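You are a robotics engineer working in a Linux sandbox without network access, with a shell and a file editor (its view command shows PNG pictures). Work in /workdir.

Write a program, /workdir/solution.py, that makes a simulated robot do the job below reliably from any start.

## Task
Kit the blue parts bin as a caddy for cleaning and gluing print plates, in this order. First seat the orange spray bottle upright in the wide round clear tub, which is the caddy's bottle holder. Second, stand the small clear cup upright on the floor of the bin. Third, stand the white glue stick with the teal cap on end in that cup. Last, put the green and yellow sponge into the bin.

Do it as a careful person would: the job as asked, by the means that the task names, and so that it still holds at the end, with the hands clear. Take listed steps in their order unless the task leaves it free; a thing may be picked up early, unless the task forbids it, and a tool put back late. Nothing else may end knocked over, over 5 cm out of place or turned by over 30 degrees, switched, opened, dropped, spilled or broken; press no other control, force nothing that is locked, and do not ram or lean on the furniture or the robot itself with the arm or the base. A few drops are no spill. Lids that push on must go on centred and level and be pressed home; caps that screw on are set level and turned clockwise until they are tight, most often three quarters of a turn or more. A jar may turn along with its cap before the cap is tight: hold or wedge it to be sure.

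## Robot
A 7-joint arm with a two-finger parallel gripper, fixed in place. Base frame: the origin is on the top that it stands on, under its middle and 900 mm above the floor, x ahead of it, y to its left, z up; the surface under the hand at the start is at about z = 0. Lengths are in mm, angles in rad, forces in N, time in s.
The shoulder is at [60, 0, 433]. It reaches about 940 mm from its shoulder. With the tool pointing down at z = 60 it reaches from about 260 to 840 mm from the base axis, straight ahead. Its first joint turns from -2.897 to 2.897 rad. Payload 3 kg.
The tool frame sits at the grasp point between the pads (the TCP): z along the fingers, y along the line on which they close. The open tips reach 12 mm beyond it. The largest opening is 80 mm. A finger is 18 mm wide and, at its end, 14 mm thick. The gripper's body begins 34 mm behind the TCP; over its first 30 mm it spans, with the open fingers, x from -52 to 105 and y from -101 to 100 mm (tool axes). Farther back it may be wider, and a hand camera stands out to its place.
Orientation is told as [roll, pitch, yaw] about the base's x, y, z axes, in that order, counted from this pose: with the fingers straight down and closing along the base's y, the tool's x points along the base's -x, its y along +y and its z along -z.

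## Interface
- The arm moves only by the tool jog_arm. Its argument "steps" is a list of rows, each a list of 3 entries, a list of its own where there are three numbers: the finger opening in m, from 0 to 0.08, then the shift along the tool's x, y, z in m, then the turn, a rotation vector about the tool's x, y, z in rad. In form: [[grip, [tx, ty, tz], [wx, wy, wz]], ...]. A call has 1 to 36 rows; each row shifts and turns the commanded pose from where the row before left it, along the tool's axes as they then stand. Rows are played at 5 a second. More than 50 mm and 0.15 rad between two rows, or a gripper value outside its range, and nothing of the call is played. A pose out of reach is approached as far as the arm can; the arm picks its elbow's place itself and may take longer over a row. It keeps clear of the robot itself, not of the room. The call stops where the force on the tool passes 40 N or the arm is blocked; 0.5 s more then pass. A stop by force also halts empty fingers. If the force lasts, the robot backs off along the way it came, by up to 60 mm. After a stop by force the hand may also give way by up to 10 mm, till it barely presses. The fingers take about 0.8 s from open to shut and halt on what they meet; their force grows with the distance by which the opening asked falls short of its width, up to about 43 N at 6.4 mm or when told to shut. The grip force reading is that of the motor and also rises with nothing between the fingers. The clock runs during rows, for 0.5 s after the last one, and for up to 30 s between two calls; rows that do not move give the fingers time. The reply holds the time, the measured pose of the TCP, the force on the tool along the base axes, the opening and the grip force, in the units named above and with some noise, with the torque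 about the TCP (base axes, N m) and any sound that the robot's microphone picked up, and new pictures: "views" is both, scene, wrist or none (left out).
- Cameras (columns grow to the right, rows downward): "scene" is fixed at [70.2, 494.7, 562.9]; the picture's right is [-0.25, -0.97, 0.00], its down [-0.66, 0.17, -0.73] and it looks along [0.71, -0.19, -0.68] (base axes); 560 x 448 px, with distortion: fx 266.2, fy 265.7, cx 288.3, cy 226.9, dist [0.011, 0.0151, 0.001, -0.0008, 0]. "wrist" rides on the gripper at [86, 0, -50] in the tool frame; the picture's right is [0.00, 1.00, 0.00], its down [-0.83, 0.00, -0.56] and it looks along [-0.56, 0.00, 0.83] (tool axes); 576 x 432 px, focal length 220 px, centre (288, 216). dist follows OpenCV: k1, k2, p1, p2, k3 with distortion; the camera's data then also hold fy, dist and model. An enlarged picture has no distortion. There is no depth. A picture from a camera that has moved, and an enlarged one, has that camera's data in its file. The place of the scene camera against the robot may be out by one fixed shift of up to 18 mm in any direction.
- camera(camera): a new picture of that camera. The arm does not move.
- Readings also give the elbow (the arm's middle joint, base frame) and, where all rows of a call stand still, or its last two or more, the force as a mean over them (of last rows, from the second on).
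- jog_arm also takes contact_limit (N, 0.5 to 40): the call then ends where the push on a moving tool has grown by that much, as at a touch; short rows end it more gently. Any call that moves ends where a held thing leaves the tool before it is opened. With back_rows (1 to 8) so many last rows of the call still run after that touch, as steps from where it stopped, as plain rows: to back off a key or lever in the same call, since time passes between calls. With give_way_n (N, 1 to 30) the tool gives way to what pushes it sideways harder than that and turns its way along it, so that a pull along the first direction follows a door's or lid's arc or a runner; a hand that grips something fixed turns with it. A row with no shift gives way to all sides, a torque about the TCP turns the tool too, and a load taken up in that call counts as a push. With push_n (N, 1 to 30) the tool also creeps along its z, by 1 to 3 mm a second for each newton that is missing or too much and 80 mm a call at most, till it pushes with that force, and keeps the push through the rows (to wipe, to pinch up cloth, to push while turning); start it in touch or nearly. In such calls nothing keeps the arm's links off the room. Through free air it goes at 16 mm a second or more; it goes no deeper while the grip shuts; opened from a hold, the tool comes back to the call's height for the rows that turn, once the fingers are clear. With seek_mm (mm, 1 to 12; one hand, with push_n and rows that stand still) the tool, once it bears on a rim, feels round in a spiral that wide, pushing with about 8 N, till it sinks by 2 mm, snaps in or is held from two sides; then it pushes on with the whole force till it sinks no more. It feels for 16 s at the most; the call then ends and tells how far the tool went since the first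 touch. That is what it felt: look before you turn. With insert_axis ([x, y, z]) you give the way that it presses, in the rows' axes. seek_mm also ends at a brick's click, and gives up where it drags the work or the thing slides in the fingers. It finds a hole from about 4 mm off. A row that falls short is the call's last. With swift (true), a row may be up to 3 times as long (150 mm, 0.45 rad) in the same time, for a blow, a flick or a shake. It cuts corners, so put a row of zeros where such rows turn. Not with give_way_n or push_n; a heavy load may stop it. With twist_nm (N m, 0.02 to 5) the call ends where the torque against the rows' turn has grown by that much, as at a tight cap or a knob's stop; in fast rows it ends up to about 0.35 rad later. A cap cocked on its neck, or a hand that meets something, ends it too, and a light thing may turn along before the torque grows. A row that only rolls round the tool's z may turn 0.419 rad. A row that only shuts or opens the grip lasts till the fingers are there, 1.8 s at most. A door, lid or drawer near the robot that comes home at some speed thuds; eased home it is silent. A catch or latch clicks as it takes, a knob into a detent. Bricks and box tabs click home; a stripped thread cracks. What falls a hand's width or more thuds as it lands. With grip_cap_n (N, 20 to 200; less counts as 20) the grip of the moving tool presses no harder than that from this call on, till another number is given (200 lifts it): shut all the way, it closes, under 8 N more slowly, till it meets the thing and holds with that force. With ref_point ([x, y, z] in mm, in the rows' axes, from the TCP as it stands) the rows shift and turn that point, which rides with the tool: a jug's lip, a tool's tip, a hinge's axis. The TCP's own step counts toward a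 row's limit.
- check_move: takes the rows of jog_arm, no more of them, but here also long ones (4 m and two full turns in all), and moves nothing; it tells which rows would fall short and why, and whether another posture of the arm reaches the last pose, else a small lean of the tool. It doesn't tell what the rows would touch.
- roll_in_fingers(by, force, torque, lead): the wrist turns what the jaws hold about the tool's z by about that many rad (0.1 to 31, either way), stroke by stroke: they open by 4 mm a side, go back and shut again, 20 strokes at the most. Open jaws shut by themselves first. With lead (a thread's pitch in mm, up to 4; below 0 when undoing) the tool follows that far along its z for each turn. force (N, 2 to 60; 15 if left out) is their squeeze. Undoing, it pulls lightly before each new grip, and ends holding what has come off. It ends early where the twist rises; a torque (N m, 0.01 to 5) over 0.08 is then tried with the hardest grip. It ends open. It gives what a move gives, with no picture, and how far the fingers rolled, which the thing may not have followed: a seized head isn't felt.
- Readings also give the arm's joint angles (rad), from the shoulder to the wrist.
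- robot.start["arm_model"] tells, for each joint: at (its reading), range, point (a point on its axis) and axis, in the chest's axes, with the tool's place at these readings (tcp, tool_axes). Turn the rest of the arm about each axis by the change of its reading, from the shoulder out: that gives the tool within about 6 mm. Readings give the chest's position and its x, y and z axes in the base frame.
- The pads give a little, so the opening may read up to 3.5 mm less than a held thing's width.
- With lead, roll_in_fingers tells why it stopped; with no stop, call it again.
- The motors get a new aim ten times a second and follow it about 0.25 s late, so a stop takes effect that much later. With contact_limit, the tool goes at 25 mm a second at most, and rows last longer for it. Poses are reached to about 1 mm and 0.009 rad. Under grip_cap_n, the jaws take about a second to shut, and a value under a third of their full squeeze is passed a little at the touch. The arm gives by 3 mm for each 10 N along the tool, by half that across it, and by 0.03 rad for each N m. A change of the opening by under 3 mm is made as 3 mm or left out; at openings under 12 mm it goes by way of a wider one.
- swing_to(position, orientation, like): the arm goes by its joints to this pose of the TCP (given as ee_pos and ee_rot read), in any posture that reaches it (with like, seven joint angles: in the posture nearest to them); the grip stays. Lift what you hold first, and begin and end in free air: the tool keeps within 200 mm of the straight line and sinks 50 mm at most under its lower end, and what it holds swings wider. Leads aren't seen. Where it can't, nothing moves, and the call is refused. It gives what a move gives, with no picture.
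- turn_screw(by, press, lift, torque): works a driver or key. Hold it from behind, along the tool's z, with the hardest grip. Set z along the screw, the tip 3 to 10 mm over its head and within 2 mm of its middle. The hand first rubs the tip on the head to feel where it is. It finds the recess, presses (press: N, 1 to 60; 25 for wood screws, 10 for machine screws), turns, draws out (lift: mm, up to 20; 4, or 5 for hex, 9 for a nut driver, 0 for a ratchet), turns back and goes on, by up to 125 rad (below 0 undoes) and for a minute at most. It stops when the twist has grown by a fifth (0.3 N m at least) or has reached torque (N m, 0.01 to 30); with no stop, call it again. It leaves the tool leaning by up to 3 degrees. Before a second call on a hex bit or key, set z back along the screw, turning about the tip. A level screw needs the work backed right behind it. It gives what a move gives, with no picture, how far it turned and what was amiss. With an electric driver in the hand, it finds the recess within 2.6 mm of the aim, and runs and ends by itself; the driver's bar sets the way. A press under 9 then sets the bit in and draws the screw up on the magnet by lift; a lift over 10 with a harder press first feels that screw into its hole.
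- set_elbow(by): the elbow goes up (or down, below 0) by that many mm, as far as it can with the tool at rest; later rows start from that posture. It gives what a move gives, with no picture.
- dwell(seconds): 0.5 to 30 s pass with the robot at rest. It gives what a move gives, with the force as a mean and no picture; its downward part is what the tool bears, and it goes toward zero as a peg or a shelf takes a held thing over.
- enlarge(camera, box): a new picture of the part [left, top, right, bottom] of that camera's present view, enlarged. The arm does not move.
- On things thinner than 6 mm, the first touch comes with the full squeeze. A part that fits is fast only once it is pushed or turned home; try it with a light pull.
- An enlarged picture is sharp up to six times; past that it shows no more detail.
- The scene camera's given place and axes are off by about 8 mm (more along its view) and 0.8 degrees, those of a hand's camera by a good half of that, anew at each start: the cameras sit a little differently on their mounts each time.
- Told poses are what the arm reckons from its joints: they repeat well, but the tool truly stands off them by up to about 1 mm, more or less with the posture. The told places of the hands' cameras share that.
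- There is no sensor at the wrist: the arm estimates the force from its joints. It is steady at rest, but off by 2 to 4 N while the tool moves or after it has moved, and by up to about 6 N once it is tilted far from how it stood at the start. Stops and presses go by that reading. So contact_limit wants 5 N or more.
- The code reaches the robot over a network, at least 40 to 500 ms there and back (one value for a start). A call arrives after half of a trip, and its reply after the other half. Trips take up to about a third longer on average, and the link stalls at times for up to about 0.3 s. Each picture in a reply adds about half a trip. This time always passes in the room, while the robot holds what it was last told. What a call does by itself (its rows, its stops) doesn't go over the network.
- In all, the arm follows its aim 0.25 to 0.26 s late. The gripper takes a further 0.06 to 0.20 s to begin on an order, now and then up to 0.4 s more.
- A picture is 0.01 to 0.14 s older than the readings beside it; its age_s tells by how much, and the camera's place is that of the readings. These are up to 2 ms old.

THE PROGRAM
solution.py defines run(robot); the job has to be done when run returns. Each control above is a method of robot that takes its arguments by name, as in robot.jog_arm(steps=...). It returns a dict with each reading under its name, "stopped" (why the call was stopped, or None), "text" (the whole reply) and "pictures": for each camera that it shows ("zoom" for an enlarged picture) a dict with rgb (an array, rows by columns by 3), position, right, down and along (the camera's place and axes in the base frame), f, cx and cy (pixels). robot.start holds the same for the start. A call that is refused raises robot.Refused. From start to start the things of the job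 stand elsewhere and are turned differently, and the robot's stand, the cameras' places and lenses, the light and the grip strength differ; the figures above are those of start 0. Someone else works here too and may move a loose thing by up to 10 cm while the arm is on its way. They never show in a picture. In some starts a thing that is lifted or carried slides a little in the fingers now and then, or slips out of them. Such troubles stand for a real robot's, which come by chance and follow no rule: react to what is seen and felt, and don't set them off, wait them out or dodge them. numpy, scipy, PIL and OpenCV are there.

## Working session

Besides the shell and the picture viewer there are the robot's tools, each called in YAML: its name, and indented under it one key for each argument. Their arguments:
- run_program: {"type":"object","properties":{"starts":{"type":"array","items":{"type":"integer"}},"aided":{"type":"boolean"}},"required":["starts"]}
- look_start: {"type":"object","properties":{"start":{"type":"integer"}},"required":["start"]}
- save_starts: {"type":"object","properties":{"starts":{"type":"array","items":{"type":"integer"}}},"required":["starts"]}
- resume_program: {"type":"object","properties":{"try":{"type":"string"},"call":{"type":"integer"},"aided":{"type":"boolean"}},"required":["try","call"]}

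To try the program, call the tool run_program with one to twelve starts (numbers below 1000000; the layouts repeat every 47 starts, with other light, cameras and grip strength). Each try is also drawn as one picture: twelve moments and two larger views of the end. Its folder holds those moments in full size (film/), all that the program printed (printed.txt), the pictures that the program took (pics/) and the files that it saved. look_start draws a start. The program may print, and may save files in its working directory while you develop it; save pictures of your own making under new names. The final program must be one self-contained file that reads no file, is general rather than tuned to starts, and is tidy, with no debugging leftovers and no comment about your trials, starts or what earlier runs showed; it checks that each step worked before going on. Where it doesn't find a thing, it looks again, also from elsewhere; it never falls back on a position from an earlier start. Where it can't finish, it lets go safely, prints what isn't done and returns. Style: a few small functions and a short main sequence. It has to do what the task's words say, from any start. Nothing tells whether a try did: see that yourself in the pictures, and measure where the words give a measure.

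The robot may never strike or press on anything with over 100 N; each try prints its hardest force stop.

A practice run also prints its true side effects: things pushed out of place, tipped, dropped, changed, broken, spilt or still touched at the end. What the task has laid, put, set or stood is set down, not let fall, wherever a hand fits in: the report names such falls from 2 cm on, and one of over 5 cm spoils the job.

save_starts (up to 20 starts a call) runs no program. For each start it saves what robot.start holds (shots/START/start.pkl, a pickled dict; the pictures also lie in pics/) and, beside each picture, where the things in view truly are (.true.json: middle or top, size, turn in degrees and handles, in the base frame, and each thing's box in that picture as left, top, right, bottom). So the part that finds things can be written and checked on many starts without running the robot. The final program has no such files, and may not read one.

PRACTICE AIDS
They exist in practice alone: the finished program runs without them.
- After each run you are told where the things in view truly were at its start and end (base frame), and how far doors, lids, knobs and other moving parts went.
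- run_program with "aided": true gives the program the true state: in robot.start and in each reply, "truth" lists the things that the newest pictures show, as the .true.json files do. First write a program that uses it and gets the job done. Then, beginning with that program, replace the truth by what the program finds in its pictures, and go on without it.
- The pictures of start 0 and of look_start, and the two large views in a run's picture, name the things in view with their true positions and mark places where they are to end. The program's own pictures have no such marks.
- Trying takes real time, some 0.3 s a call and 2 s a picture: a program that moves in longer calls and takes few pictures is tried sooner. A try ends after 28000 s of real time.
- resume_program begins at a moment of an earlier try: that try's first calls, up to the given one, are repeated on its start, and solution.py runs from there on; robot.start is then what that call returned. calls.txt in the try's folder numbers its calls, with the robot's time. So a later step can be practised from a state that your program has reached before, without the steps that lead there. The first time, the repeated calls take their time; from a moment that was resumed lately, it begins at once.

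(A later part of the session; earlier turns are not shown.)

View /workdir/runs/030_start1001/film.png

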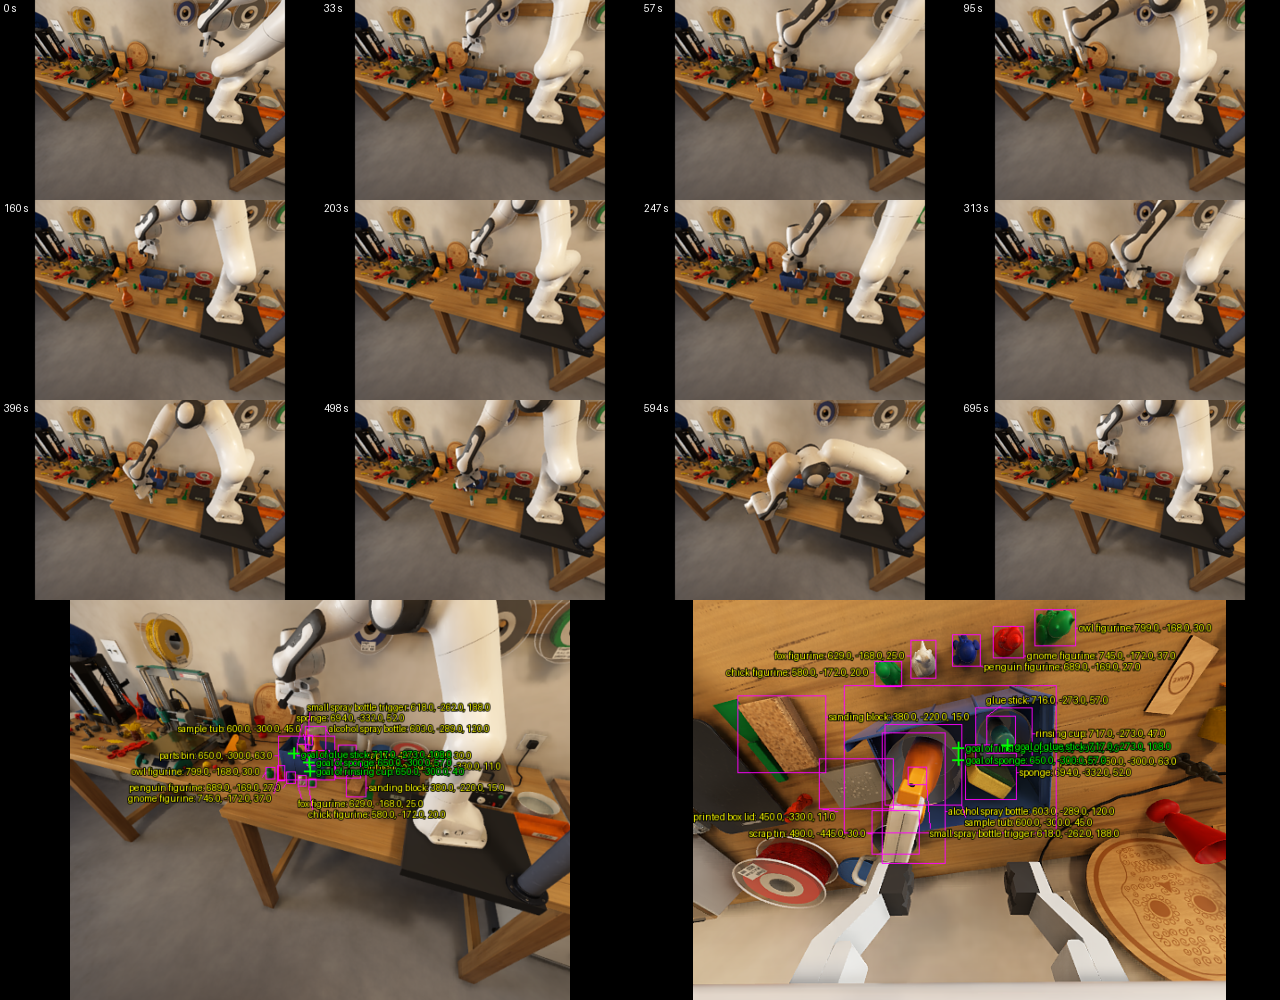

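View /workdir/runs/030_start1002/film.png

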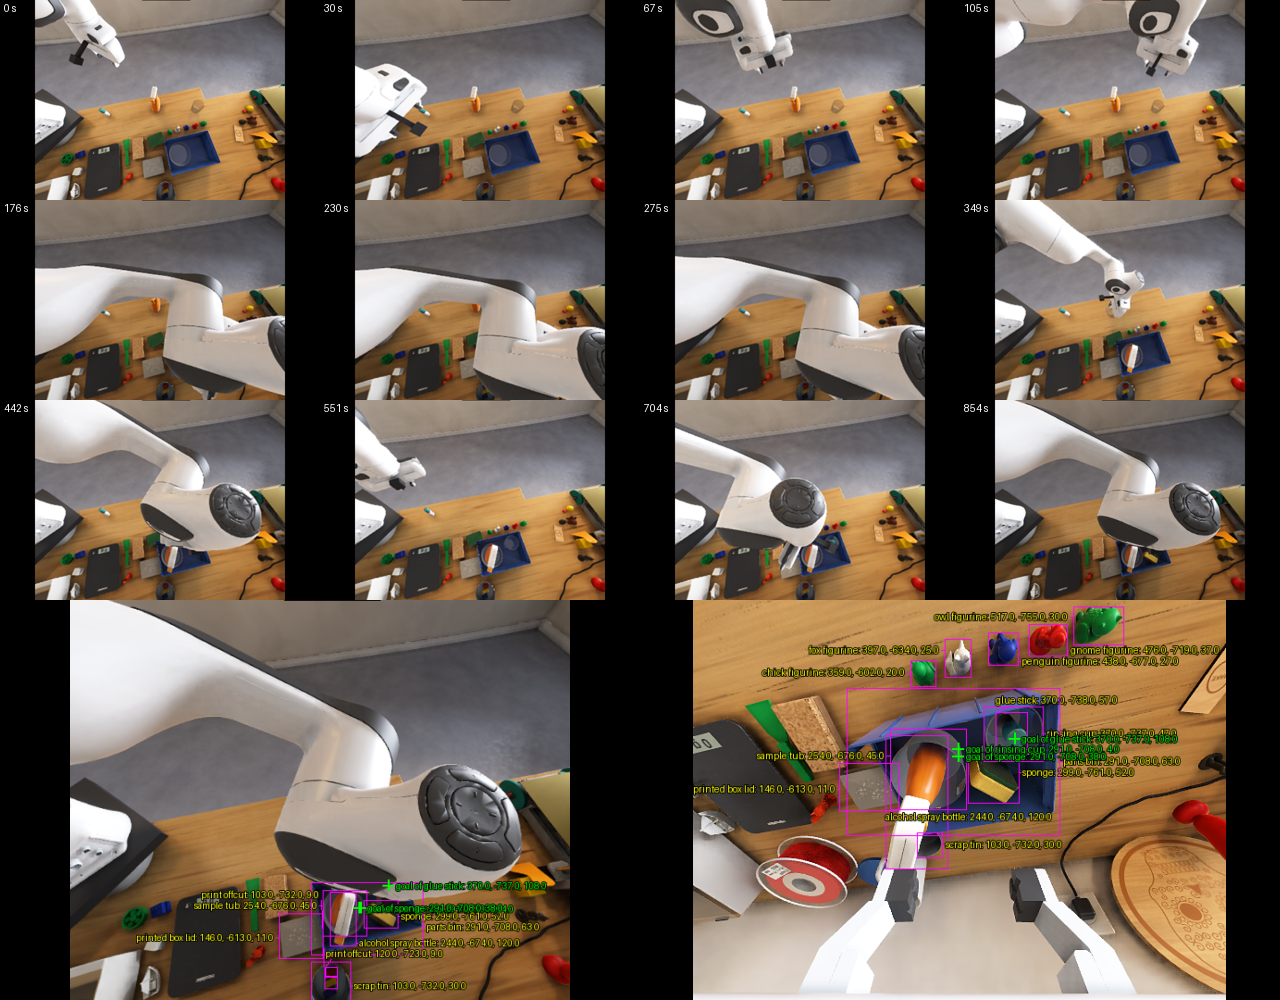

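run_program:
  starts: [1007,1008,1009,1010,1011,1012]

```text
start 1007: the program ran to its end; ended at 678 s after 259 calls; force stops 0; side effects: none; picture: runs/031_start1007/film.png
truly, at the start (base frame, mm): alcohol spray bottle middle [409.0, 363.0, 112.0], turned 38.0 degrees; sample tub middle [707.0, 283.0, 45.0], turned -135.0 degrees; rinsing cup middle [422.0, 524.0, 43.0], turned 5.0 degrees; glue stick middle [269.0, 199.0, 49.0], turned -173.0 degrees; sponge middle [562.0, 247.0, 16.0]; parts bin middle [742.0, 318.0, 63.0], turned -45.0 degrees; small spray bottle trigger middle [385.0, 344.0, 180.0], turned to -0.0 degrees (shut 0.0, open 20.0)
truly, at the end (base frame, mm): alcohol spray bottle middle [698.0, 287.0, 120.0], turned -60.0 degrees; sample tub middle [707.0, 283.0, 45.0], turned -135.0 degrees; rinsing cup middle [771.0, 386.0, 47.0], turned -25.0 degrees; sample bin top [742.0, 318.0, 4.0], turned -45.0 degrees; glue stick middle [771.0, 386.0, 57.0], turned -12.0 degrees; sponge middle [796.0, 328.0, 52.0]; parts bin middle [742.0, 318.0, 63.0], turned -45.0 degrees; small spray bottle trigger middle [683.0, 314.0, 188.0], turned to -0.0 degrees (shut 0.0, open 20.0); penguin figurine middle [677.0, 439.0, 27.0], turned -115.0 degrees; fox figurine middle [634.0, 398.0, 25.0], turned -145.0 degrees; gnome figurine middle [719.0, 476.0, 37.0], turned -150.0 degrees; chick figurine middle [602.0, 359.0, 20.0], turned -105.0 degrees; owl figurine middle [755.0, 517.0, 30.0], turned -125.0 degrees; printed box lid middle [622.0, 156.0, 11.0], turned -135.0 degrees; scrap tin middle [732.0, 103.0, 30.0], turned -135.0 degrees; print offcut middle [732.0, 103.0, 9.0], turned -129.0 degrees
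truly, parts that move: small spray bottle trigger turns from 0 (shut) to 20 (open) degrees: -0 at the start, -0 to -0 on the way, -0 at the end; kitchen scale tare button slides from 0 (shut) to 2 (open) mm: -0 at the start, -0 to -0 on the way, -0 at the end; green gear turns from 0 (shut) to 360 (open) degrees: -0 at the start, -0 to -0 on the way, -0 at the end; green gear turns from 0 (shut) to 360 (open) degrees: -0 at the start, -0 to -0 on the way, -0 at the end; green gear turns from 0 (shut) to 360 (open) degrees: -0 at the start, -0 to -0 on the way, -0 at the end; green sun gear turns from 0 (shut) to 360 (open) degrees: 0 at the start, 0 to 0 on the way, 0 at the end

start 1008: the program ran to its end; ended at 654 s after 282 calls; force stops 0; side effects: none; picture: runs/031_start1008/film.png
truly, at the start (base frame, mm): alcohol spray bottle middle [765.0, -52.0, 112.0], turned 31.0 degrees; sample tub middle [700.0, -300.0, 45.0], turned 180.0 degrees; rinsing cup middle [921.0, -35.0, 43.0], turned 69.0 degrees; sample bin top [750.0, -300.0, 4.0], turned -90.0 degrees; glue stick middle [297.0, -130.0, 49.0], turned 89.0 degrees; sponge middle [590.0, -200.0, 16.0]; parts bin middle [750.0, -300.0, 63.0], turned -90.0 degrees; filament spool middle [90.0, -596.0, 563.0], turned 180.0 degrees; kitchen scale middle [290.0, -275.0, 9.0], turned 180.0 degrees; kitchen scale tare button middle [235.0, -189.0, 19.0], slid to -0.0 (shut 0.0, open 2.0); cracked print middle [163.0, -260.0, 14.0], turned 160.0 degrees; toy sailboat middle [164.0, -337.0, 24.0], turned -170.0 degrees; squirrel figurine middle [416.0, -349.0, 28.0], turned 130.0 degrees; dryer lid middle [0.0, -410.0, 110.0], turned to -0.0 degrees (shut 0.0, open 100.0); cracked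 print middle [163.0, -181.0, 17.0], turned -165.0 degrees; filament spool middle [550.0, -596.0, 563.0], turned 180.0 degrees
truly, at the end (base frame, mm): alcohol spray bottle middle [692.0, -306.0, 120.0], turned 60.0 degrees; sample tub middle [700.0, -300.0, 45.0], turned 180.0 degrees; rinsing cup middle [819.0, -274.0, 47.0], turned -134.0 degrees; sample bin top [750.0, -300.0, 4.0], turned -90.0 degrees; glue stick middle [818.0, -276.0, 57.0], turned -101.0 degrees; sponge middle [794.0, -333.0, 52.0]; parts bin middle [750.0, -300.0, 63.0], turned -90.0 degrees; small spray bottle trigger middle [677.0, -333.0, 188.0], turned to -0.0 degrees (shut 0.0, open 20.0); penguin figurine middle [789.0, -169.0, 27.0], turned -160.0 degrees; gnome figurine middle [845.0, -172.0, 37.0], turned 165.0 degrees; fox figurine middle [729.0, -168.0, 25.0], turned 170.0 degrees; chick figurine middle [680.0, -172.0, 20.0], turned -150.0 degrees; owl figurine middle [899.0, -168.0, 30.0], turned -170.0 degrees; printed box lid middle [550.0, -330.0, 11.0], turned 180.0 degrees; scrap tin middle [590.0, -445.0, 30.0], turned 180.0 degrees; sanding block middle [480.0, -220.0, 15.0], turned -92.0 degrees
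truly, parts that move: kitchen scale tare button slides from 0 (shut) to 2 (open) mm: -0 at the start, -0 to -0 on the way, -0 at the end; dryer lid turns from 0 (shut) to 100 (open) degrees: -0 at the start, -0 to -0 on the way, -0 at the end; small spray bottle trigger turns from 0 (shut) to 20 (open) degrees: -0 at the start, -0 to -0 on the way, -0 at the end; dryer heat dial turns from -45 (shut) to 45 (open) degrees: -45 at the start, -45 to -45 on the way, -45 at the end; green gear turns from 0 (shut) to 360 (open) degrees: -0 at the start, -0 to -0 on the way, -0 at the end; green gear turns from 0 (shut) to 360 (open) degrees: -0 at the start, -0 to -0 on the way, -0 at the end; green sun gear turns from 0 (shut) to 360 (open) degrees: 0 at the start, 0 to 0 on the way, 0 at the end; green gear turns from 0 (shut) to 360 (open) degrees: -0 at the start, -0 to -0 on the way, -0 at the end

start 1009: the program ran to its end; ended at 747 s after 324 calls; force stops 0; side effects: none; picture: runs/031_start1009/film.png
truly, at the start (base frame, mm): alcohol spray bottle middle [486.0, 391.0, 112.0], turned 42.0 degrees; sample tub middle [636.0, 212.0, 45.0], turned -135.0 degrees; rinsing cup middle [430.0, 277.0, 43.0], turned -51.0 degrees; sample bin top [672.0, 247.0, 4.0], turned -45.0 degrees; glue stick middle [272.0, 331.0, 49.0], turned -8.0 degrees; sponge middle [327.0, 194.0, 16.0]; parts bin middle [672.0, 247.0, 63.0], turned -45.0 degrees; small spray bottle trigger middle [464.0, 371.0, 180.0], turned to -0.0 degrees (shut 0.0, open 20.0); chick figurine middle [532.0, 289.0, 20.0], turned -105.0 degrees; fox figurine middle [564.0, 327.0, 25.0], turned -145.0 degrees; penguin figurine middle [607.0, 368.0, 27.0], turned -115.0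 degrees; gnome figurine middle [648.0, 405.0, 37.0], turned -150.0 degrees; sanding block middle [424.0, 113.0, 15.0], turned -47.0 degrees; owl figurine middle [684.0, 446.0, 30.0], turned -125.0 degrees; printed box lid middle [552.0, 85.0, 11.0], turned -135.0 degrees; plastic scraper middle [380.0, 62.0, 6.0], turned -135.0 degrees
truly, at the end (base frame, mm): alcohol spray bottle middle [629.0, 215.0, 120.0], turned -60.0 degrees; sample tub middle [636.0, 212.0, 45.0], turned -135.0 degrees; rinsing cup middle [700.0, 316.0, 47.0], turned -49.0 degrees; sample bin top [672.0, 247.0, 4.0], turned -45.0 degrees; glue stick middle [699.0, 317.0, 57.0], turned -83.0 degrees; sponge middle [721.0, 260.0, 52.0]; parts bin middle [672.0, 247.0, 63.0], turned -45.0 degrees; small spray bottle trigger middle [614.0, 241.0, 188.0], turned to -0.0 degrees (shut 0.0, open 20.0); penguin figurine middle [607.0, 368.0, 27.0], turned -115.0 degrees; fox figurine middle [564.0, 327.0, 25.0], turned -145.0 degrees; gnome figurine middle [648.0, 405.0, 37.0], turned -150.0 degrees; chick figurine middle [532.0, 289.0, 20.0], turned -105.0 degrees; owl figurine middle [684.0, 446.0, 30.0], turned -125.0 degrees; printed box lid middle [552.0, 85.0, 11.0], turned -135.0 degrees; print offcut middle [652.0, 49.0, 9.0], turned -135.0 degrees; scrap tin middle [661.0, 32.0, 30.0], turned -135.0 degrees
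truly, parts that move: small spray bottle trigger turns from 0 (shut) to 20 (open) degrees: -0 at the start, -0 to -0 on the way, -0 at the end; kitchen scale tare button slides from 0 (shut) to 2 (open) mm: -0 at the start, -0 to -0 on the way, -0 at the end

start 1010: the program ran to its end; ended at 530 s after 230 calls; force stops 0; side effects: none; picture: runs/031_start1010/film.png
truly, at the start (base frame, mm): alcohol spray bottle middle [277.0, 322.0, 112.0], turned 29.0 degrees; sample tub middle [672.0, 248.0, 45.0], turned -135.0 degrees; rinsing cup middle [601.0, 617.0, 43.0], turned 161.0 degrees; sample bin top [707.0, 283.0, 4.0], turned -45.0 degrees; glue stick middle [305.0, 421.0, 49.0], turned 59.0 degrees; sponge middle [431.0, 299.0, 16.0]; parts bin middle [707.0, 283.0, 63.0], turned -45.0 degrees; filament spool middle [775.0, -68.0, 563.0], turned -135.0 degrees; squirrel figurine middle [505.0, 13.0, 28.0], turned 175.0 degrees; printed box lid middle [587.0, 120.0, 11.0], turned -135.0 degrees; plastic mug middle [710.0, -59.0, 55.0], turned 165.0 degrees; scrap tin middle [696.0, 67.0, 30.0], turned -135.0 degrees; sanding block middle [460.0, 149.0, 15.0], turned -47.0 degrees; plastic scraper middle [415.0, 97.0, 6.0], turned -135.0 degrees; filament spool middle [530.0, -205.0, 34.0], turned -115.0 degrees; kitchen scale middle [364.0, -25.0, 9.0], turned -135.0 degrees
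truly, at the end (base frame, mm): alcohol spray bottle middle [663.0, 252.0, 120.0], turned -60.0 degrees; sample tub middle [672.0, 248.0, 45.0], turned -135.0 degrees; rinsing cup middle [735.0, 352.0, 47.0], turned 178.0 degrees; sample bin top [707.0, 283.0, 4.0], turned -45.0 degrees; glue stick middle [734.0, 351.0, 57.0], turned 43.0 degrees; sponge middle [755.0, 295.0, 52.0]; parts bin middle [707.0, 283.0, 63.0], turned -45.0 degrees; small spray bottle trigger middle [648.0, 279.0, 188.0], turned to -0.0 degrees (shut 0.0, open 20.0); penguin figurine middle [642.0, 403.0, 27.0], turned -115.0 degrees; fox figurine middle [599.0, 362.0, 25.0], turned -145.0 degrees; gnome figurine middle [683.0, 441.0, 37.0], turned -150.0 degrees; chick figurine middle [567.0, 324.0, 20.0], turned -105.0 degrees; owl figurine middle [719.0, 482.0, 30.0], turned -125.0 degrees; printed box lid middle [587.0, 120.0, 11.0], turned -135.0 degrees; scrap tin middle [696.0, 67.0, 30.0], turned -135.0 degrees; sanding block middle [460.0, 149.0, 15.0], turned -47.0 degrees
truly, parts that move: small spray bottle trigger turns from 0 (shut) to 20 (open) degrees: -0 at the start, -0 to -0 on the way, -0 at the end; kitchen scale tare button slides from 0 (shut) to 2 (open) mm: -0 at the start, -0 to -0 on the way, -0 at the end

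start 1011: the program ran to its end; ended at 614 s after 246 calls; force stops 0; side effects: spray on the floor; picture: runs/031_start1011/film.png
truly, at the start (base frame, mm): alcohol spray bottle middle [461.0, -383.0, 112.0], turned 79.0 degrees; sample tub middle [283.0, -707.0, 45.0], turned 135.0 degrees; rinsing cup middle [686.0, -597.0, 43.0], turned -19.0 degrees; sample bin top [318.0, -742.0, 4.0], turned -135.0 degrees; glue stick middle [208.0, -211.0, 49.0], turned 143.0 degrees; sponge middle [310.0, -523.0, 16.0]; parts bin middle [318.0, -742.0, 63.0], turned -135.0 degrees; small spray bottle trigger middle [455.0, -413.0, 180.0], turned to -0.0 degrees (shut 0.0, open 20.0)
truly, at the end (base frame, mm): alcohol spray bottle middle [751.0, 359.0, -878.0], turned -20.0 degrees; sample tub middle [256.0, -674.0, 45.0], turned 138.0 degrees; rinsing cup middle [686.0, -597.0, 43.0], turned -19.0 degrees; sample bin top [293.0, -704.0, 4.0], turned -135.0 degrees; glue stick middle [208.0, -211.0, 49.0], turned 143.0 degrees; sponge middle [310.0, -523.0, 16.0]; parts bin middle [293.0, -704.0, 63.0], turned -135.0 degrees; squirrel figurine middle [48.0, -541.0, 28.0], turned 85.0 degrees; printed box lid middle [146.0, -612.0, 11.0], turned 135.0 degrees; plastic mug middle [-23.0, -746.0, 55.0], turned 75.0 degrees; scrap tin middle [103.0, -732.0, 30.0], turned 135.0 degrees; plastic scraper middle [132.0, -450.0, 6.0], turned 135.0 degrees; sanding block middle [184.0, -495.0, 15.0], turned -137.0 degrees; print offcut middle [120.0, -723.0, 9.0], turned 135.0 degrees; print offcut middle [103.0, -732.0, 9.0], turned 141.0 degrees; print offcut middle [85.0, -741.0, 9.0], turned 147.0 degrees
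truly, parts that move: small spray bottle trigger turns from 0 (shut) to 20 (open) degrees: -0 at the start, -0 to -0 on the way, -0 at the end; kitchen scale tare button slides from 0 (shut) to 2 (open) mm: -0 at the start, -0 to -0 on the way, -0 at the end; green gear turns from 0 (shut) to 360 (open) degrees: -0 at the start, -0 to -0 on the way, -0 at the end; green sun gear turns from 0 (shut) to 360 (open) degrees: 0 at the start, 0 to 0 on the way, 0 at the end; green gear turns from 0 (shut) to 360 (open) degrees: -0 at the start, -0 to -0 on the way, -0 at the end; green gear turns from 0 (shut) to 360 (open) degrees: -0 at the start, -0 to -0 on the way, -0 at the end
Stopped: the spray bottle is not to be found
Not done: seat the spray bottle in the tub
Not done: stand the cup in the bin
Not done: stand the glue stick in the cup
Not done: put the sponge into the bin

start 1012: the program ran to its end; ended at 594 s after 284 calls; force stops 0; side effects: none; picture: runs/031_start1012/film.png
truly, at the start (base frame, mm): alcohol spray bottle middle [497.0, 404.0, 112.0], turned 109.0 degrees; sample tub middle [636.0, 212.0, 45.0], turned -135.0 degrees; rinsing cup middle [629.0, 534.0, 43.0], turned -112.0 degrees; glue stick middle [275.0, 199.0, 49.0], turned 19.0 degrees; sponge middle [433.0, 249.0, 16.0]; parts bin middle [672.0, 248.0, 63.0], turned -45.0 degrees; small spray bottle trigger middle [507.0, 375.0, 180.0], turned to -0.0 degrees (shut 0.0, open 20.0); chick figurine middle [532.0, 289.0, 20.0], turned -105.0 degrees; fox figurine middle [563.0, 327.0, 25.0], turned -145.0 degrees; sanding block middle [424.0, 113.0, 15.0], turned -47.0 degrees; penguin figurine middle [606.0, 368.0, 27.0], turned -115.0 degrees
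truly, at the end (base frame, mm): alcohol spray bottle middle [635.0, 203.0, 120.0], turned 105.0 degrees; sample tub middle [636.0, 212.0, 45.0], turned -135.0 degrees; rinsing cup middle [700.0, 315.0, 47.0], turned -138.0 degrees; sample bin top [672.0, 248.0, 4.0], turned -45.0 degrees; glue stick middle [699.0, 315.0, 57.0], turned 15.0 degrees; sponge middle [724.0, 256.0, 52.0]; parts bin middle [672.0, 248.0, 63.0], turned -45.0 degrees; small spray bottle trigger middle [643.0, 173.0, 188.0], turned to -0.0 degrees (shut 0.0, open 20.0); penguin figurine middle [606.0, 368.0, 27.0], turned -115.0 degrees; gnome figurine middle [648.0, 405.0, 37.0], turned -150.0 degrees; fox figurine middle [563.0, 327.0, 25.0], turned -145.0 degrees; chick figurine middle [532.0, 289.0, 20.0], turned -105.0 degrees; owl figurine middle [684.0, 446.0, 30.0], turned -125.0 degrees; printed box lid middle [552.0, 85.0, 11.0], turned -135.0 degrees; scrap tin middle [661.0, 32.0, 30.0], turned -135.0 degrees; sanding block middle [424.0, 113.0, 15.0], turned -47.0 degrees
truly, parts that move: small spray bottle trigger turns from 0 (shut) to 20 (open) degrees: -0 at the start, -0 to -0 on the way, -0 at the end; kitchen scale tare button slides from 0 (shut) to 2 (open) mm: -0 at the start, -0 to -0 on the way, -0 at the end
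```

View /workdir/runs/031_start1011/film.png

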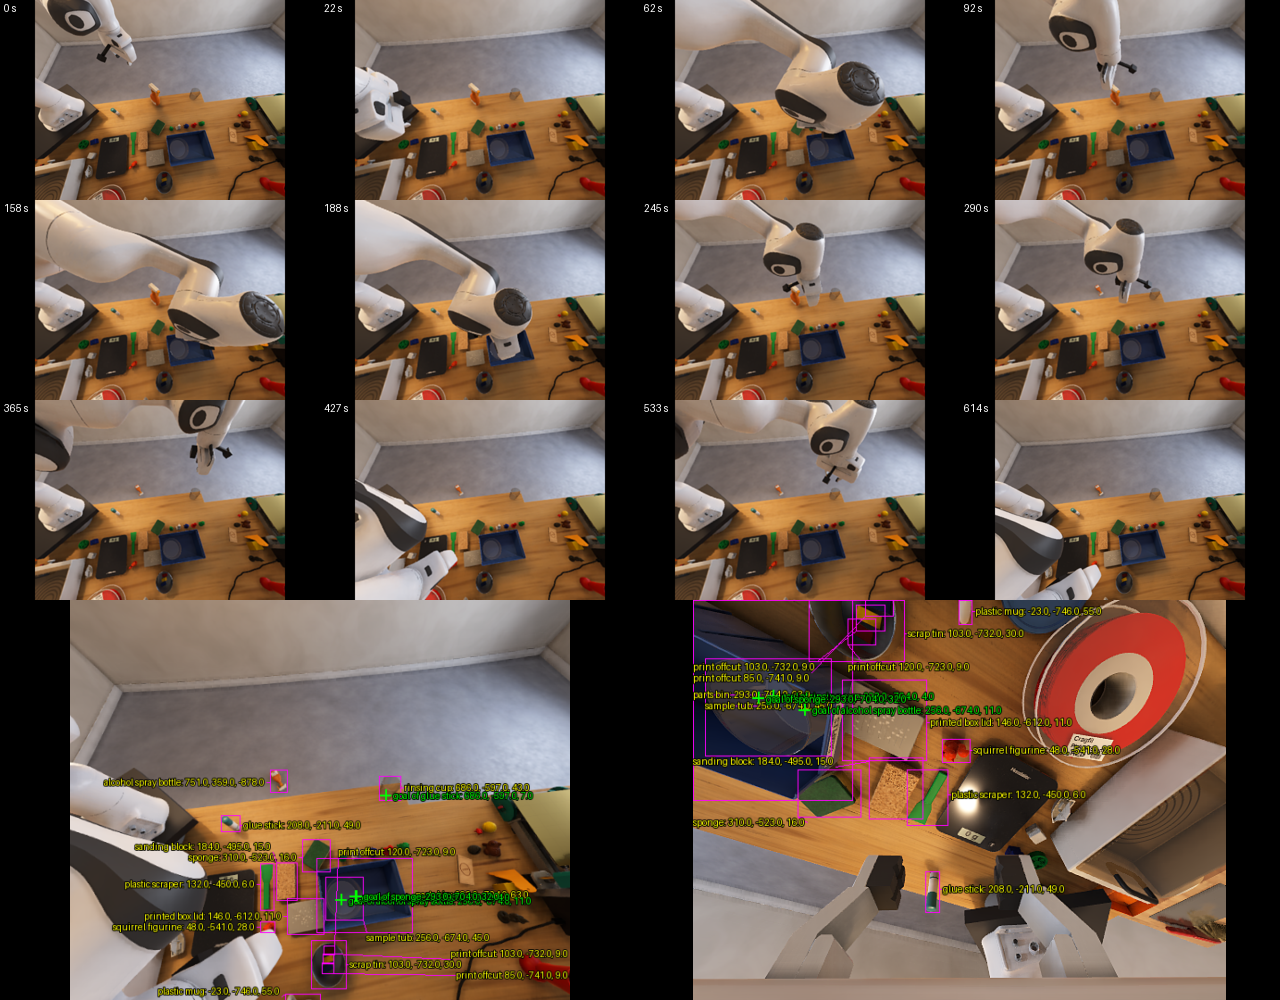

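```bash
cd /workdir && sed -n 95,200p runs/031_start1011/calls.txt | tr '\n' ';' ; ls runs/031_start1011/pics | grep png | tr '\n' ' '; cat build.sh; cat mont.py; cat sh.sh
```

```text
95 253.1 s enlarge;96 254.4 s jog_arm;97 257.0 s jog_arm;98 258.6 s jog_arm;99 259.9 s jog_arm;100 260.2 s camera;101 262.1 s jog_arm;102 262.4 s camera;103 265.9 s jog_arm;104 267.5 s jog_arm;105 268.7 s jog_arm;106 270.7 s jog_arm;107 272.7 s jog_arm;108 273.8 s jog_arm;109 274.1 s enlarge;110 281.5 s jog_arm;111 282.6 s jog_arm;112 282.9 s enlarge;113 290.4 s jog_arm;114 291.5 s set_elbow;115 292.5 s jog_arm;116 292.8 s enlarge;117 304.7 s jog_arm;118 305.8 s set_elbow;119 306.8 s jog_arm;120 307.1 s camera;121 314.6 s jog_arm;122 315.9 s set_elbow;123 317.0 s jog_arm;124 318.1 s set_elbow;125 319.2 s jog_arm;126 319.7 s camera;127 327.1 s jog_arm;128 328.9 s set_elbow;129 329.9 s jog_arm;130 331.0 s set_elbow;131 332.0 s jog_arm;132 332.4 s camera;133 336.4 s jog_arm;134 337.5 s set_elbow;135 338.6 s jog_arm;136 338.9 s camera;137 346.4 s jog_arm;138 347.5 s set_elbow;139 348.5 s jog_arm;140 348.8 s camera;141 356.3 s jog_arm;142 357.4 s set_elbow;143 358.4 s jog_arm;144 358.7 s camera;145 363.6 s jog_arm;146 364.7 s set_elbow;147 366.3 s jog_arm;148 366.6 s camera;149 374.1 s jog_arm;150 375.1 s jog_arm;151 376.2 s jog_arm;152 376.5 s camera;153 384.0 s jog_arm;154 385.1 s set_elbow;155 386.1 s jog_arm;156 386.4 s camera;157 401.9 s jog_arm;158 403.0 s set_elbow;159 404.0 s jog_arm;160 405.1 s set_elbow;161 406.2 s jog_arm;162 406.5 s enlarge;163 413.9 s jog_arm;164 415.0 s set_elbow;165 416.0 s jog_arm;166 417.3 s set_elbow;167 418.3 s jog_arm;168 418.6 s enlarge;169 426.0 s jog_arm;170 427.1 s set_elbow;171 428.1 s jog_arm;172 428.4 s enlarge;173 435.1 s jog_arm;174 436.2 s set_elbow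;175 437.2 s jog_arm;176 437.5 s enlarge;177 445.0 s jog_arm;178 446.1 s set_elbow;179 447.1 s jog_arm;180 447.4 s enlarge;181 454.9 s jog_arm;182 456.0 s set_elbow;183 457.0 s jog_arm;184 457.3 s enlarge;185 466.3 s jog_arm;186 467.6 s set_elbow;187 468.6 s jog_arm;188 468.9 s camera;189 476.3 s jog_arm;190 478.3 s set_elbow;191 479.3 s jog_arm;192 479.6 s camera;193 487.0 s jog_arm;194 488.1 s set_elbow;195 489.1 s jog_arm;196 489.4 s camera;197 493.7 s jog_arm;198 494.9 s set_elbow;199 495.9 s jog_arm;200 496.2 s camera;000_scene.png 000_wrist.png 008_wrist.png 013_wrist.png 018_wrist.png 023_wrist.png 028_wrist.png 035_wrist.png 040_wrist.png 045_wrist.png 050_wrist.png 055_wrist.png 060_wrist.png 065_wrist.png 070_zoom.png 074_zoom.png 079_zoom.png 084_zoom.png 086_zoom.png 100_zoom.png 105_zoom.png 109_zoom.png 114_zoom.png 116_zoom.png 122_wrist.png 124_wrist.png 132_zoom.png 135_zoom.png 140_zoom.png 145_wrist.png 151_wrist.png 158_wrist.png 162_wrist.png 167_wrist.png 171_wrist.png 176_wrist.png 180_wrist.png 185_wrist.png 192_zoom.png 198_zoom.png 203_zoom.png 207_zoom.png 211_zoom.png 216_zoom.png 220_wrist.png 225_wrist.png 229_wrist.png 233_wrist.png 240_wrist.png 244_wrist.png 248_wrist.png 252_wrist.png 256_wrist.png 261_zoom.png 265_zoom.png 269_zoom.png 274_zoom.png 279_zoom.png 283_zoom.png #!/bin/bash
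cd /workdir; cat dev/p1_geom.py dev/p0_log.py dev/p2_plan.py dev/p3_fit.py dev/p3_see.py dev/p4_job.py $1 > solution.py; python3 -m py_compile solution.py
import sys,cv2,numpy as np
def mont(ims,cols,out,scale=1,labels=None):
    h=max(i.shape[0] for i in ims);w=max(i.shape[1] for i in ims)
    rows=(len(ims)+cols-1)//cols
    M=np.zeros((rows*h,cols*w,3),np.uint8)
    for k,i in enumerate(ims):
        i=i.copy()
        if labels: cv2.putText(i,str(labels[k]),(4,18),0,0.6,(0,255,255),2)
        M[k//cols*h:k//cols*h+i.shape[0],k%cols*w:k%cols*w+i.shape[1]]=i
    if scale!=1: M=cv2.resize(M,None,fx=scale,fy=scale,interpolation=cv2.INTER_AREA if scale<1 else cv2.INTER_CUBIC)
    cv2.imwrite(out,M)
if __name__=='__main__':
    out,cols,scale=sys.argv[1],int(sys.argv[2]),float(sys.argv[3])
    mont([cv2.imread(p) for p in sys.argv[4:]],cols,out,scale,[p.replace('/pics','')[-22:] for p in sys.argv[4:]])
#!/bin/bash
# sh.sh RUN...: unusual events only
for r in "$@"; do echo "=== $r"; python - "$r" <<'P'
import sys,re
L=open(f'runs/{sys.argv[1]}/log.txt').read().split('\n'); out=[]
for l in L:
    if l.startswith('plan'):
        w=l.split(); out.append(f"\n {w[1][:4]} t{w[w.index('take')+1]} l{w[w.index('leave')+1]} d{w[w.index('direct')+1]}")
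    elif l.startswith('  staged'): out.append('S'+l.split()[1]+l.split()[-1])
    elif l.startswith('GRIP'): out.append('G'+l.split()[-2])
    elif l.startswith('set down'): out.append('short'+re.search(r'short by (\S+)',l)[1])
    elif re.match('SLID|LOST|BLOCKED|   SHORT',l): out.append(l.strip())
    elif 'STOP' in l and not ("'contact_limit': 8" in l and re.search('row [36]: the force',l)): out.append('STOP('+re.search(r'jog (.*?) t=(\S+) p=(\[.*?\])',l).expand(r'\1 t=\2 \3')+l.split('STOP stopped')[1][:40]+')')
    elif 'heard' in l or 'sound' in l: out.append('SOUND '+l.split('TEXT')[-1][:80])
    elif l.startswith('see'):
        m=re.match(r'see (#\d+) (near by|\w+) ([a-z ]+) ([0-9.-]+) \[(.*?)\].*?err \[(.*?)\]',l)
        if m and m[2] in('survey','confirm','study'):
            e=[float(x) for x in m[6].split(',')]
            if max(map(abs,e))>4.5 or float(m[4])<0.33: out.append(f"[{m[1]} {m[2][:4]} {m[3][:4]} {m[4]} e{e}]")
print(' '.join(out).replace('\n ',' | '))
P
cat runs/$r/printed.txt; done
```

```bash
cd /workdir && p=runs/031_start1011/pics; python mont.py m.png 3 0.7 $p/023_wrist.png $p/114_zoom.png $p/116_zoom.png $p/122_wrist.png $p/124_wrist.png $p/132_zoom.png $p/135_zoom.png $p/140_zoom.png $p/145_wrist.png; sed -n 85,110p runs/031_start1011/calls.txt; cat dev/p0_log.py; cat final.py
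```

```text
85 226.9 s enlarge
86 234.3 s jog_arm
87 235.4 s set_elbow
88 236.5 s jog_arm
89 236.8 s enlarge
90 245.2 s jog_arm
91 249.8 s jog_arm
92 250.8 s jog_arm
93 251.1 s enlarge
94 252.8 s jog_arm
95 253.1 s enlarge
96 254.4 s jog_arm
97 257.0 s jog_arm
98 258.6 s jog_arm
99 259.9 s jog_arm
100 260.2 s camera
101 262.1 s jog_arm
102 262.4 s camera
103 265.9 s jog_arm
104 267.5 s jog_arm
105 268.7 s jog_arm
106 270.7 s jog_arm
107 272.7 s jog_arm
108 273.8 s jog_arm
109 274.1 s enlarge
110 281.5 s jog_arm
# ---------------------------------------------------------------- DEV
import pickle, time, warnings
warnings.filterwarnings('ignore')
SHOTS = []
def log(*a):
    out = []
    for v in a:
        if isinstance(v, dict) and "ee_pos" in v:
            out.append(f"t={v['time']} p={v['ee_pos']} r={v['ee_rot']} F={v['force']} w={v['width']} ff={v['finger_force']} q={np.round(v['joint angles'],2).tolist()}" + (f" STOP {v['stopped']}" if v['stopped'] else ""))
            extra = [l for l in v["text"].split("\n") if l.split(":")[0] not in ("time","ee_pos","ee_rot","force","ft_torque","width","finger_force","joint angles","elbow","chest position","chest axes") and not l.startswith("joints allow") and "mean" not in l and l != v['stopped']]
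            if extra: out.append("TEXT " + " | ".join(extra))
        else: out.append(str(v))
    with open("log.txt", "a") as f: f.write(" ".join(out) + "\n")
def fmt(T):
    return f"{T[:3,3].round(1).tolist()} rpy{Rotation.from_matrix(T[:3,:3]).as_euler('xyz',degrees=True).round(1).tolist()}"


NAMES={"alcohol spray bottle":BOTTLE,"rinsing cup":CUP,"glue stick":GLUE,"sponge":SPONGE,"parts bin":BIN,"sample tub":TUB}
def true_pose(t):
    thing=NAMES[t["name"]]
    if thing is SPONGE:
        c=np.array(t["corners"]); e=[c[1]-c[0],c[2]-c[1]]; e.sort(key=lambda v:-np.hypot(*v[:2]))
        yaw=np.degrees(np.arctan2(e[0][1],e[0][0]))
        if t["top_z"]-t["centre"][2]>38: return pose(*t["centre"],yaw+90,-90)
        if t["top_z"]-t["centre"][2]>26: return pose(*t["centre"],yaw,0,90)
        return pose(*t["centre"],yaw)
    p=pose(*t["centre"][:2],t["foot_top_z"][0],t["yaw"])
    if thing is BOTTLE: p=p@pose(yaw=180)@pose(x=-7.5)
    return p
TRUTH = {}
class Spy:
    def __init__(s, robot): s.r = robot; s.start = robot.start; s.last = robot.start; s.note(robot.start)
    def note(s, r):
        for t in r.get("truth") or []:
            if t["name"] in NAMES and "centre" in t: TRUTH[t["name"]] = t
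    def __getattr__(s, name):
        f = getattr(s.r, name)
        if name == "Refused": return f
        def g(**k):
            r = f(**k); s.note(r)
            for p in (r.get("pictures") or {}).values():
                p = dict(p); p["png"] = cv2.imencode(".jpg" if 0 else ".png", p.pop("rgb"))[1]
                SHOTS.append(dict(tag=name, pic=p, ee=(s.last["ee_pos"], s.last["ee_rot"]), width=s.last["width"], truth=dict(TRUTH)))
            if "ee_pos" in r: s.last = r
            return r
        return g
def keep(tag, *a): SHOTS.append(dict(tag=tag, data=[{k.name: v for k, v in x.items()} if isinstance(x, dict) else x for x in a]))
def report(tag, thing, place, score, *more):
    t = [t for n, t in TRUTH.items() if NAMES[n] is thing]; e = ""
    if t:
        T = true_pose(t[0]); d = thing.middle(place) - (t[0]["centre"] if (t[0].get("tilt") or 0) > 20 else thing.middle(T))
        e = f"err {d.round(1).tolist()}" + (f" yaw {np.degrees(np.arctan2(*(place[:3,:3] @ T[:3,:3].T)[1::-1,0])):.1f}" if thing.twins is not SPINS else "") + (f" tilt {t[0]['tilt']}" if t[0].get("tilt") else "")
    log("see", f"#{len(SHOTS)}", tag, thing.name, f"{score:.2f}", fmt(place), e, *more)
"""Join the dev parts without their logging."""
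import re,ast
text=''.join(open(f'dev/{n}.py').read().rstrip('\n')+'\n\n\n' for n in ('p1_geom','p2_plan','p3_fit','p3_see','p4_job'))
out=[]
for l in text.rstrip('\n').split('\n'):
    s=l.strip()
    if re.match(r'(log|report|keep)\(',s) or re.match(r'(if|for) .*: log\(',s) or s=='robot = Spy(robot)' or s.startswith('finally: pickle'): continue
    out.append(l.rstrip())
text='\n'.join(out)+'\n'
ast.parse(text)
for w in ('pickle','Spy','fmt(','report(','keep(','truth','open('): assert w not in text,w
assert not re.search(r'(?<![.\w])log\((?!red|blue)',text)
open('solution.py','w').write(text)
print(len(out),'lines;','long:',[(i+1,len(l)) for i,l in enumerate(out) if len(l)>120])
```

View /workdir/m.png

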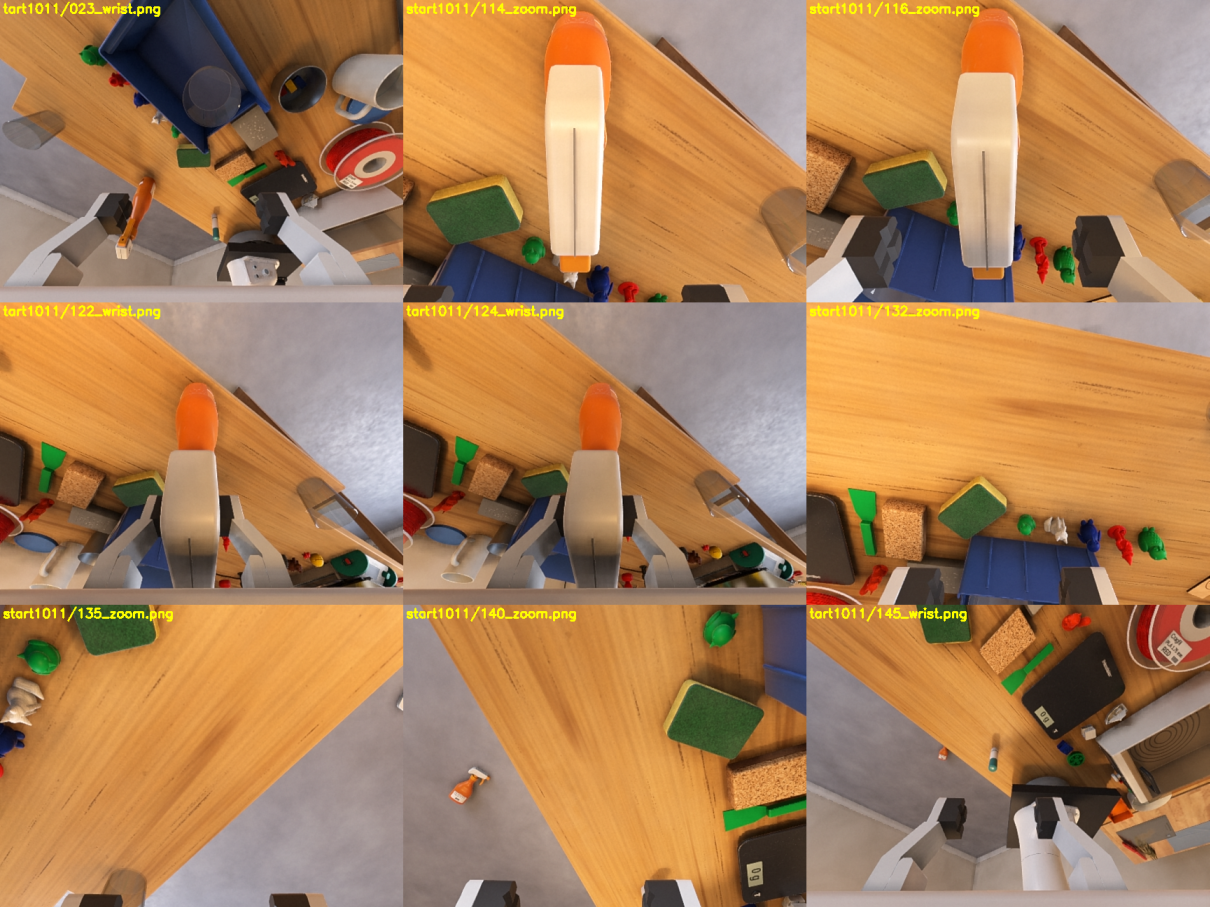

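```bash
cd /workdir && cat > solution.py <<'E'
def run(robot):
    print(robot.start["text"])
    for k in range(3):
        r = robot.camera(camera="scene")
        print([ (t["name"], t.get("centre"), t.get("tilt")) for t in r.get("truth") or [] if "spray" in t["name"]])
        r = robot.camera(camera="wrist")
E
```

```text
(no output)
```

resume_program:
  try: "031_start1011"
  call: 103
  aided: true

```text
start 1011: the program ran to its end; ended at 269 s after 6 calls; force stops 0; side effects: spray on the floor; picture: runs/032_start1011/film.png
truly, at the start (base frame, mm): alcohol spray bottle middle [461.0, -383.0, 112.0], turned 79.0 degrees; sample tub middle [283.0, -707.0, 45.0], turned 135.0 degrees; rinsing cup middle [686.0, -597.0, 43.0], turned -19.0 degrees; sample bin top [318.0, -742.0, 4.0], turned -135.0 degrees; glue stick middle [208.0, -211.0, 49.0], turned 143.0 degrees; sponge middle [310.0, -523.0, 16.0]; parts bin middle [318.0, -742.0, 63.0], turned -135.0 degrees; small spray bottle trigger middle [455.0, -413.0, 180.0], turned to -0.0 degrees (shut 0.0, open 20.0)
truly, at the end (base frame, mm): alcohol spray bottle middle [751.0, 359.0, -878.0], turned -20.0 degrees; sample tub middle [256.0, -674.0, 45.0], turned 138.0 degrees; rinsing cup middle [686.0, -597.0, 43.0], turned -19.0 degrees; sample bin top [293.0, -704.0, 4.0], turned -135.0 degrees; glue stick middle [208.0, -211.0, 49.0], turned 143.0 degrees; sponge middle [310.0, -523.0, 16.0]; parts bin middle [293.0, -704.0, 63.0], turned -135.0 degrees; chick figurine middle [359.0, -602.0, 20.0], turned 165.0 degrees; fox figurine middle [397.0, -634.0, 25.0], turned 125.0 degrees; penguin figurine middle [438.0, -677.0, 27.0], turned 155.0 degrees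; sanding block middle [184.0, -495.0, 15.0], turned -137.0 degrees; gnome figurine middle [476.0, -719.0, 37.0], turned 120.0 degrees; owl figurine middle [517.0, -755.0, 30.0], turned 145.0 degrees; plastic scraper middle [132.0, -450.0, 6.0], turned 135.0 degrees; printed box lid middle [146.0, -612.0, 11.0], turned 135.0 degrees; squirrel figurine middle [48.0, -541.0, 28.0], turned 85.0 degrees
truly, parts that move: small spray bottle trigger turns from 0 (shut) to 20 (open) degrees: -0 at the start, -0 to -0 on the way, -0 at the end; kitchen scale tare button slides from 0 (shut) to 2 (open) mm: -0 at the start, -0 to -0 on the way, -0 at the end
time: 265.9
ee_pos: [437.2, -442.1, 226.8]
ee_rot: [0.003, 0.0, -1.935]
force: [0.5, 1.6, 0.0]
ft_torque: [-0.11, 0.18, -0.1]
width: 0.0
finger_force: 20.1
joint angles: [-0.798, 0.396, -0.068, 2.108, 0.047, 0.635, 1.037]
elbow: [194.2, -145.0, 692.8]
joints allow a turn about the tool's z of: [1.571, -5.411]
chest position: [0.1, -0.0, 433.0]
chest axes: [[1.0, 0.0002, 0.0], [-0.0002, 1.0, 0.0], [0.0, 0.0, 1.0]]
stopped in row 13: the held thing left the tool; the commanded pose is now the measured one
[('alcohol spray bottle', [557.0, -46.0, -756.0], 53)]
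[('alcohol spray bottle', [741.0, 362.0, -875.0], 92)]
[('alcohol spray bottle', [752.0, 359.0, -878.0], 95)]
```

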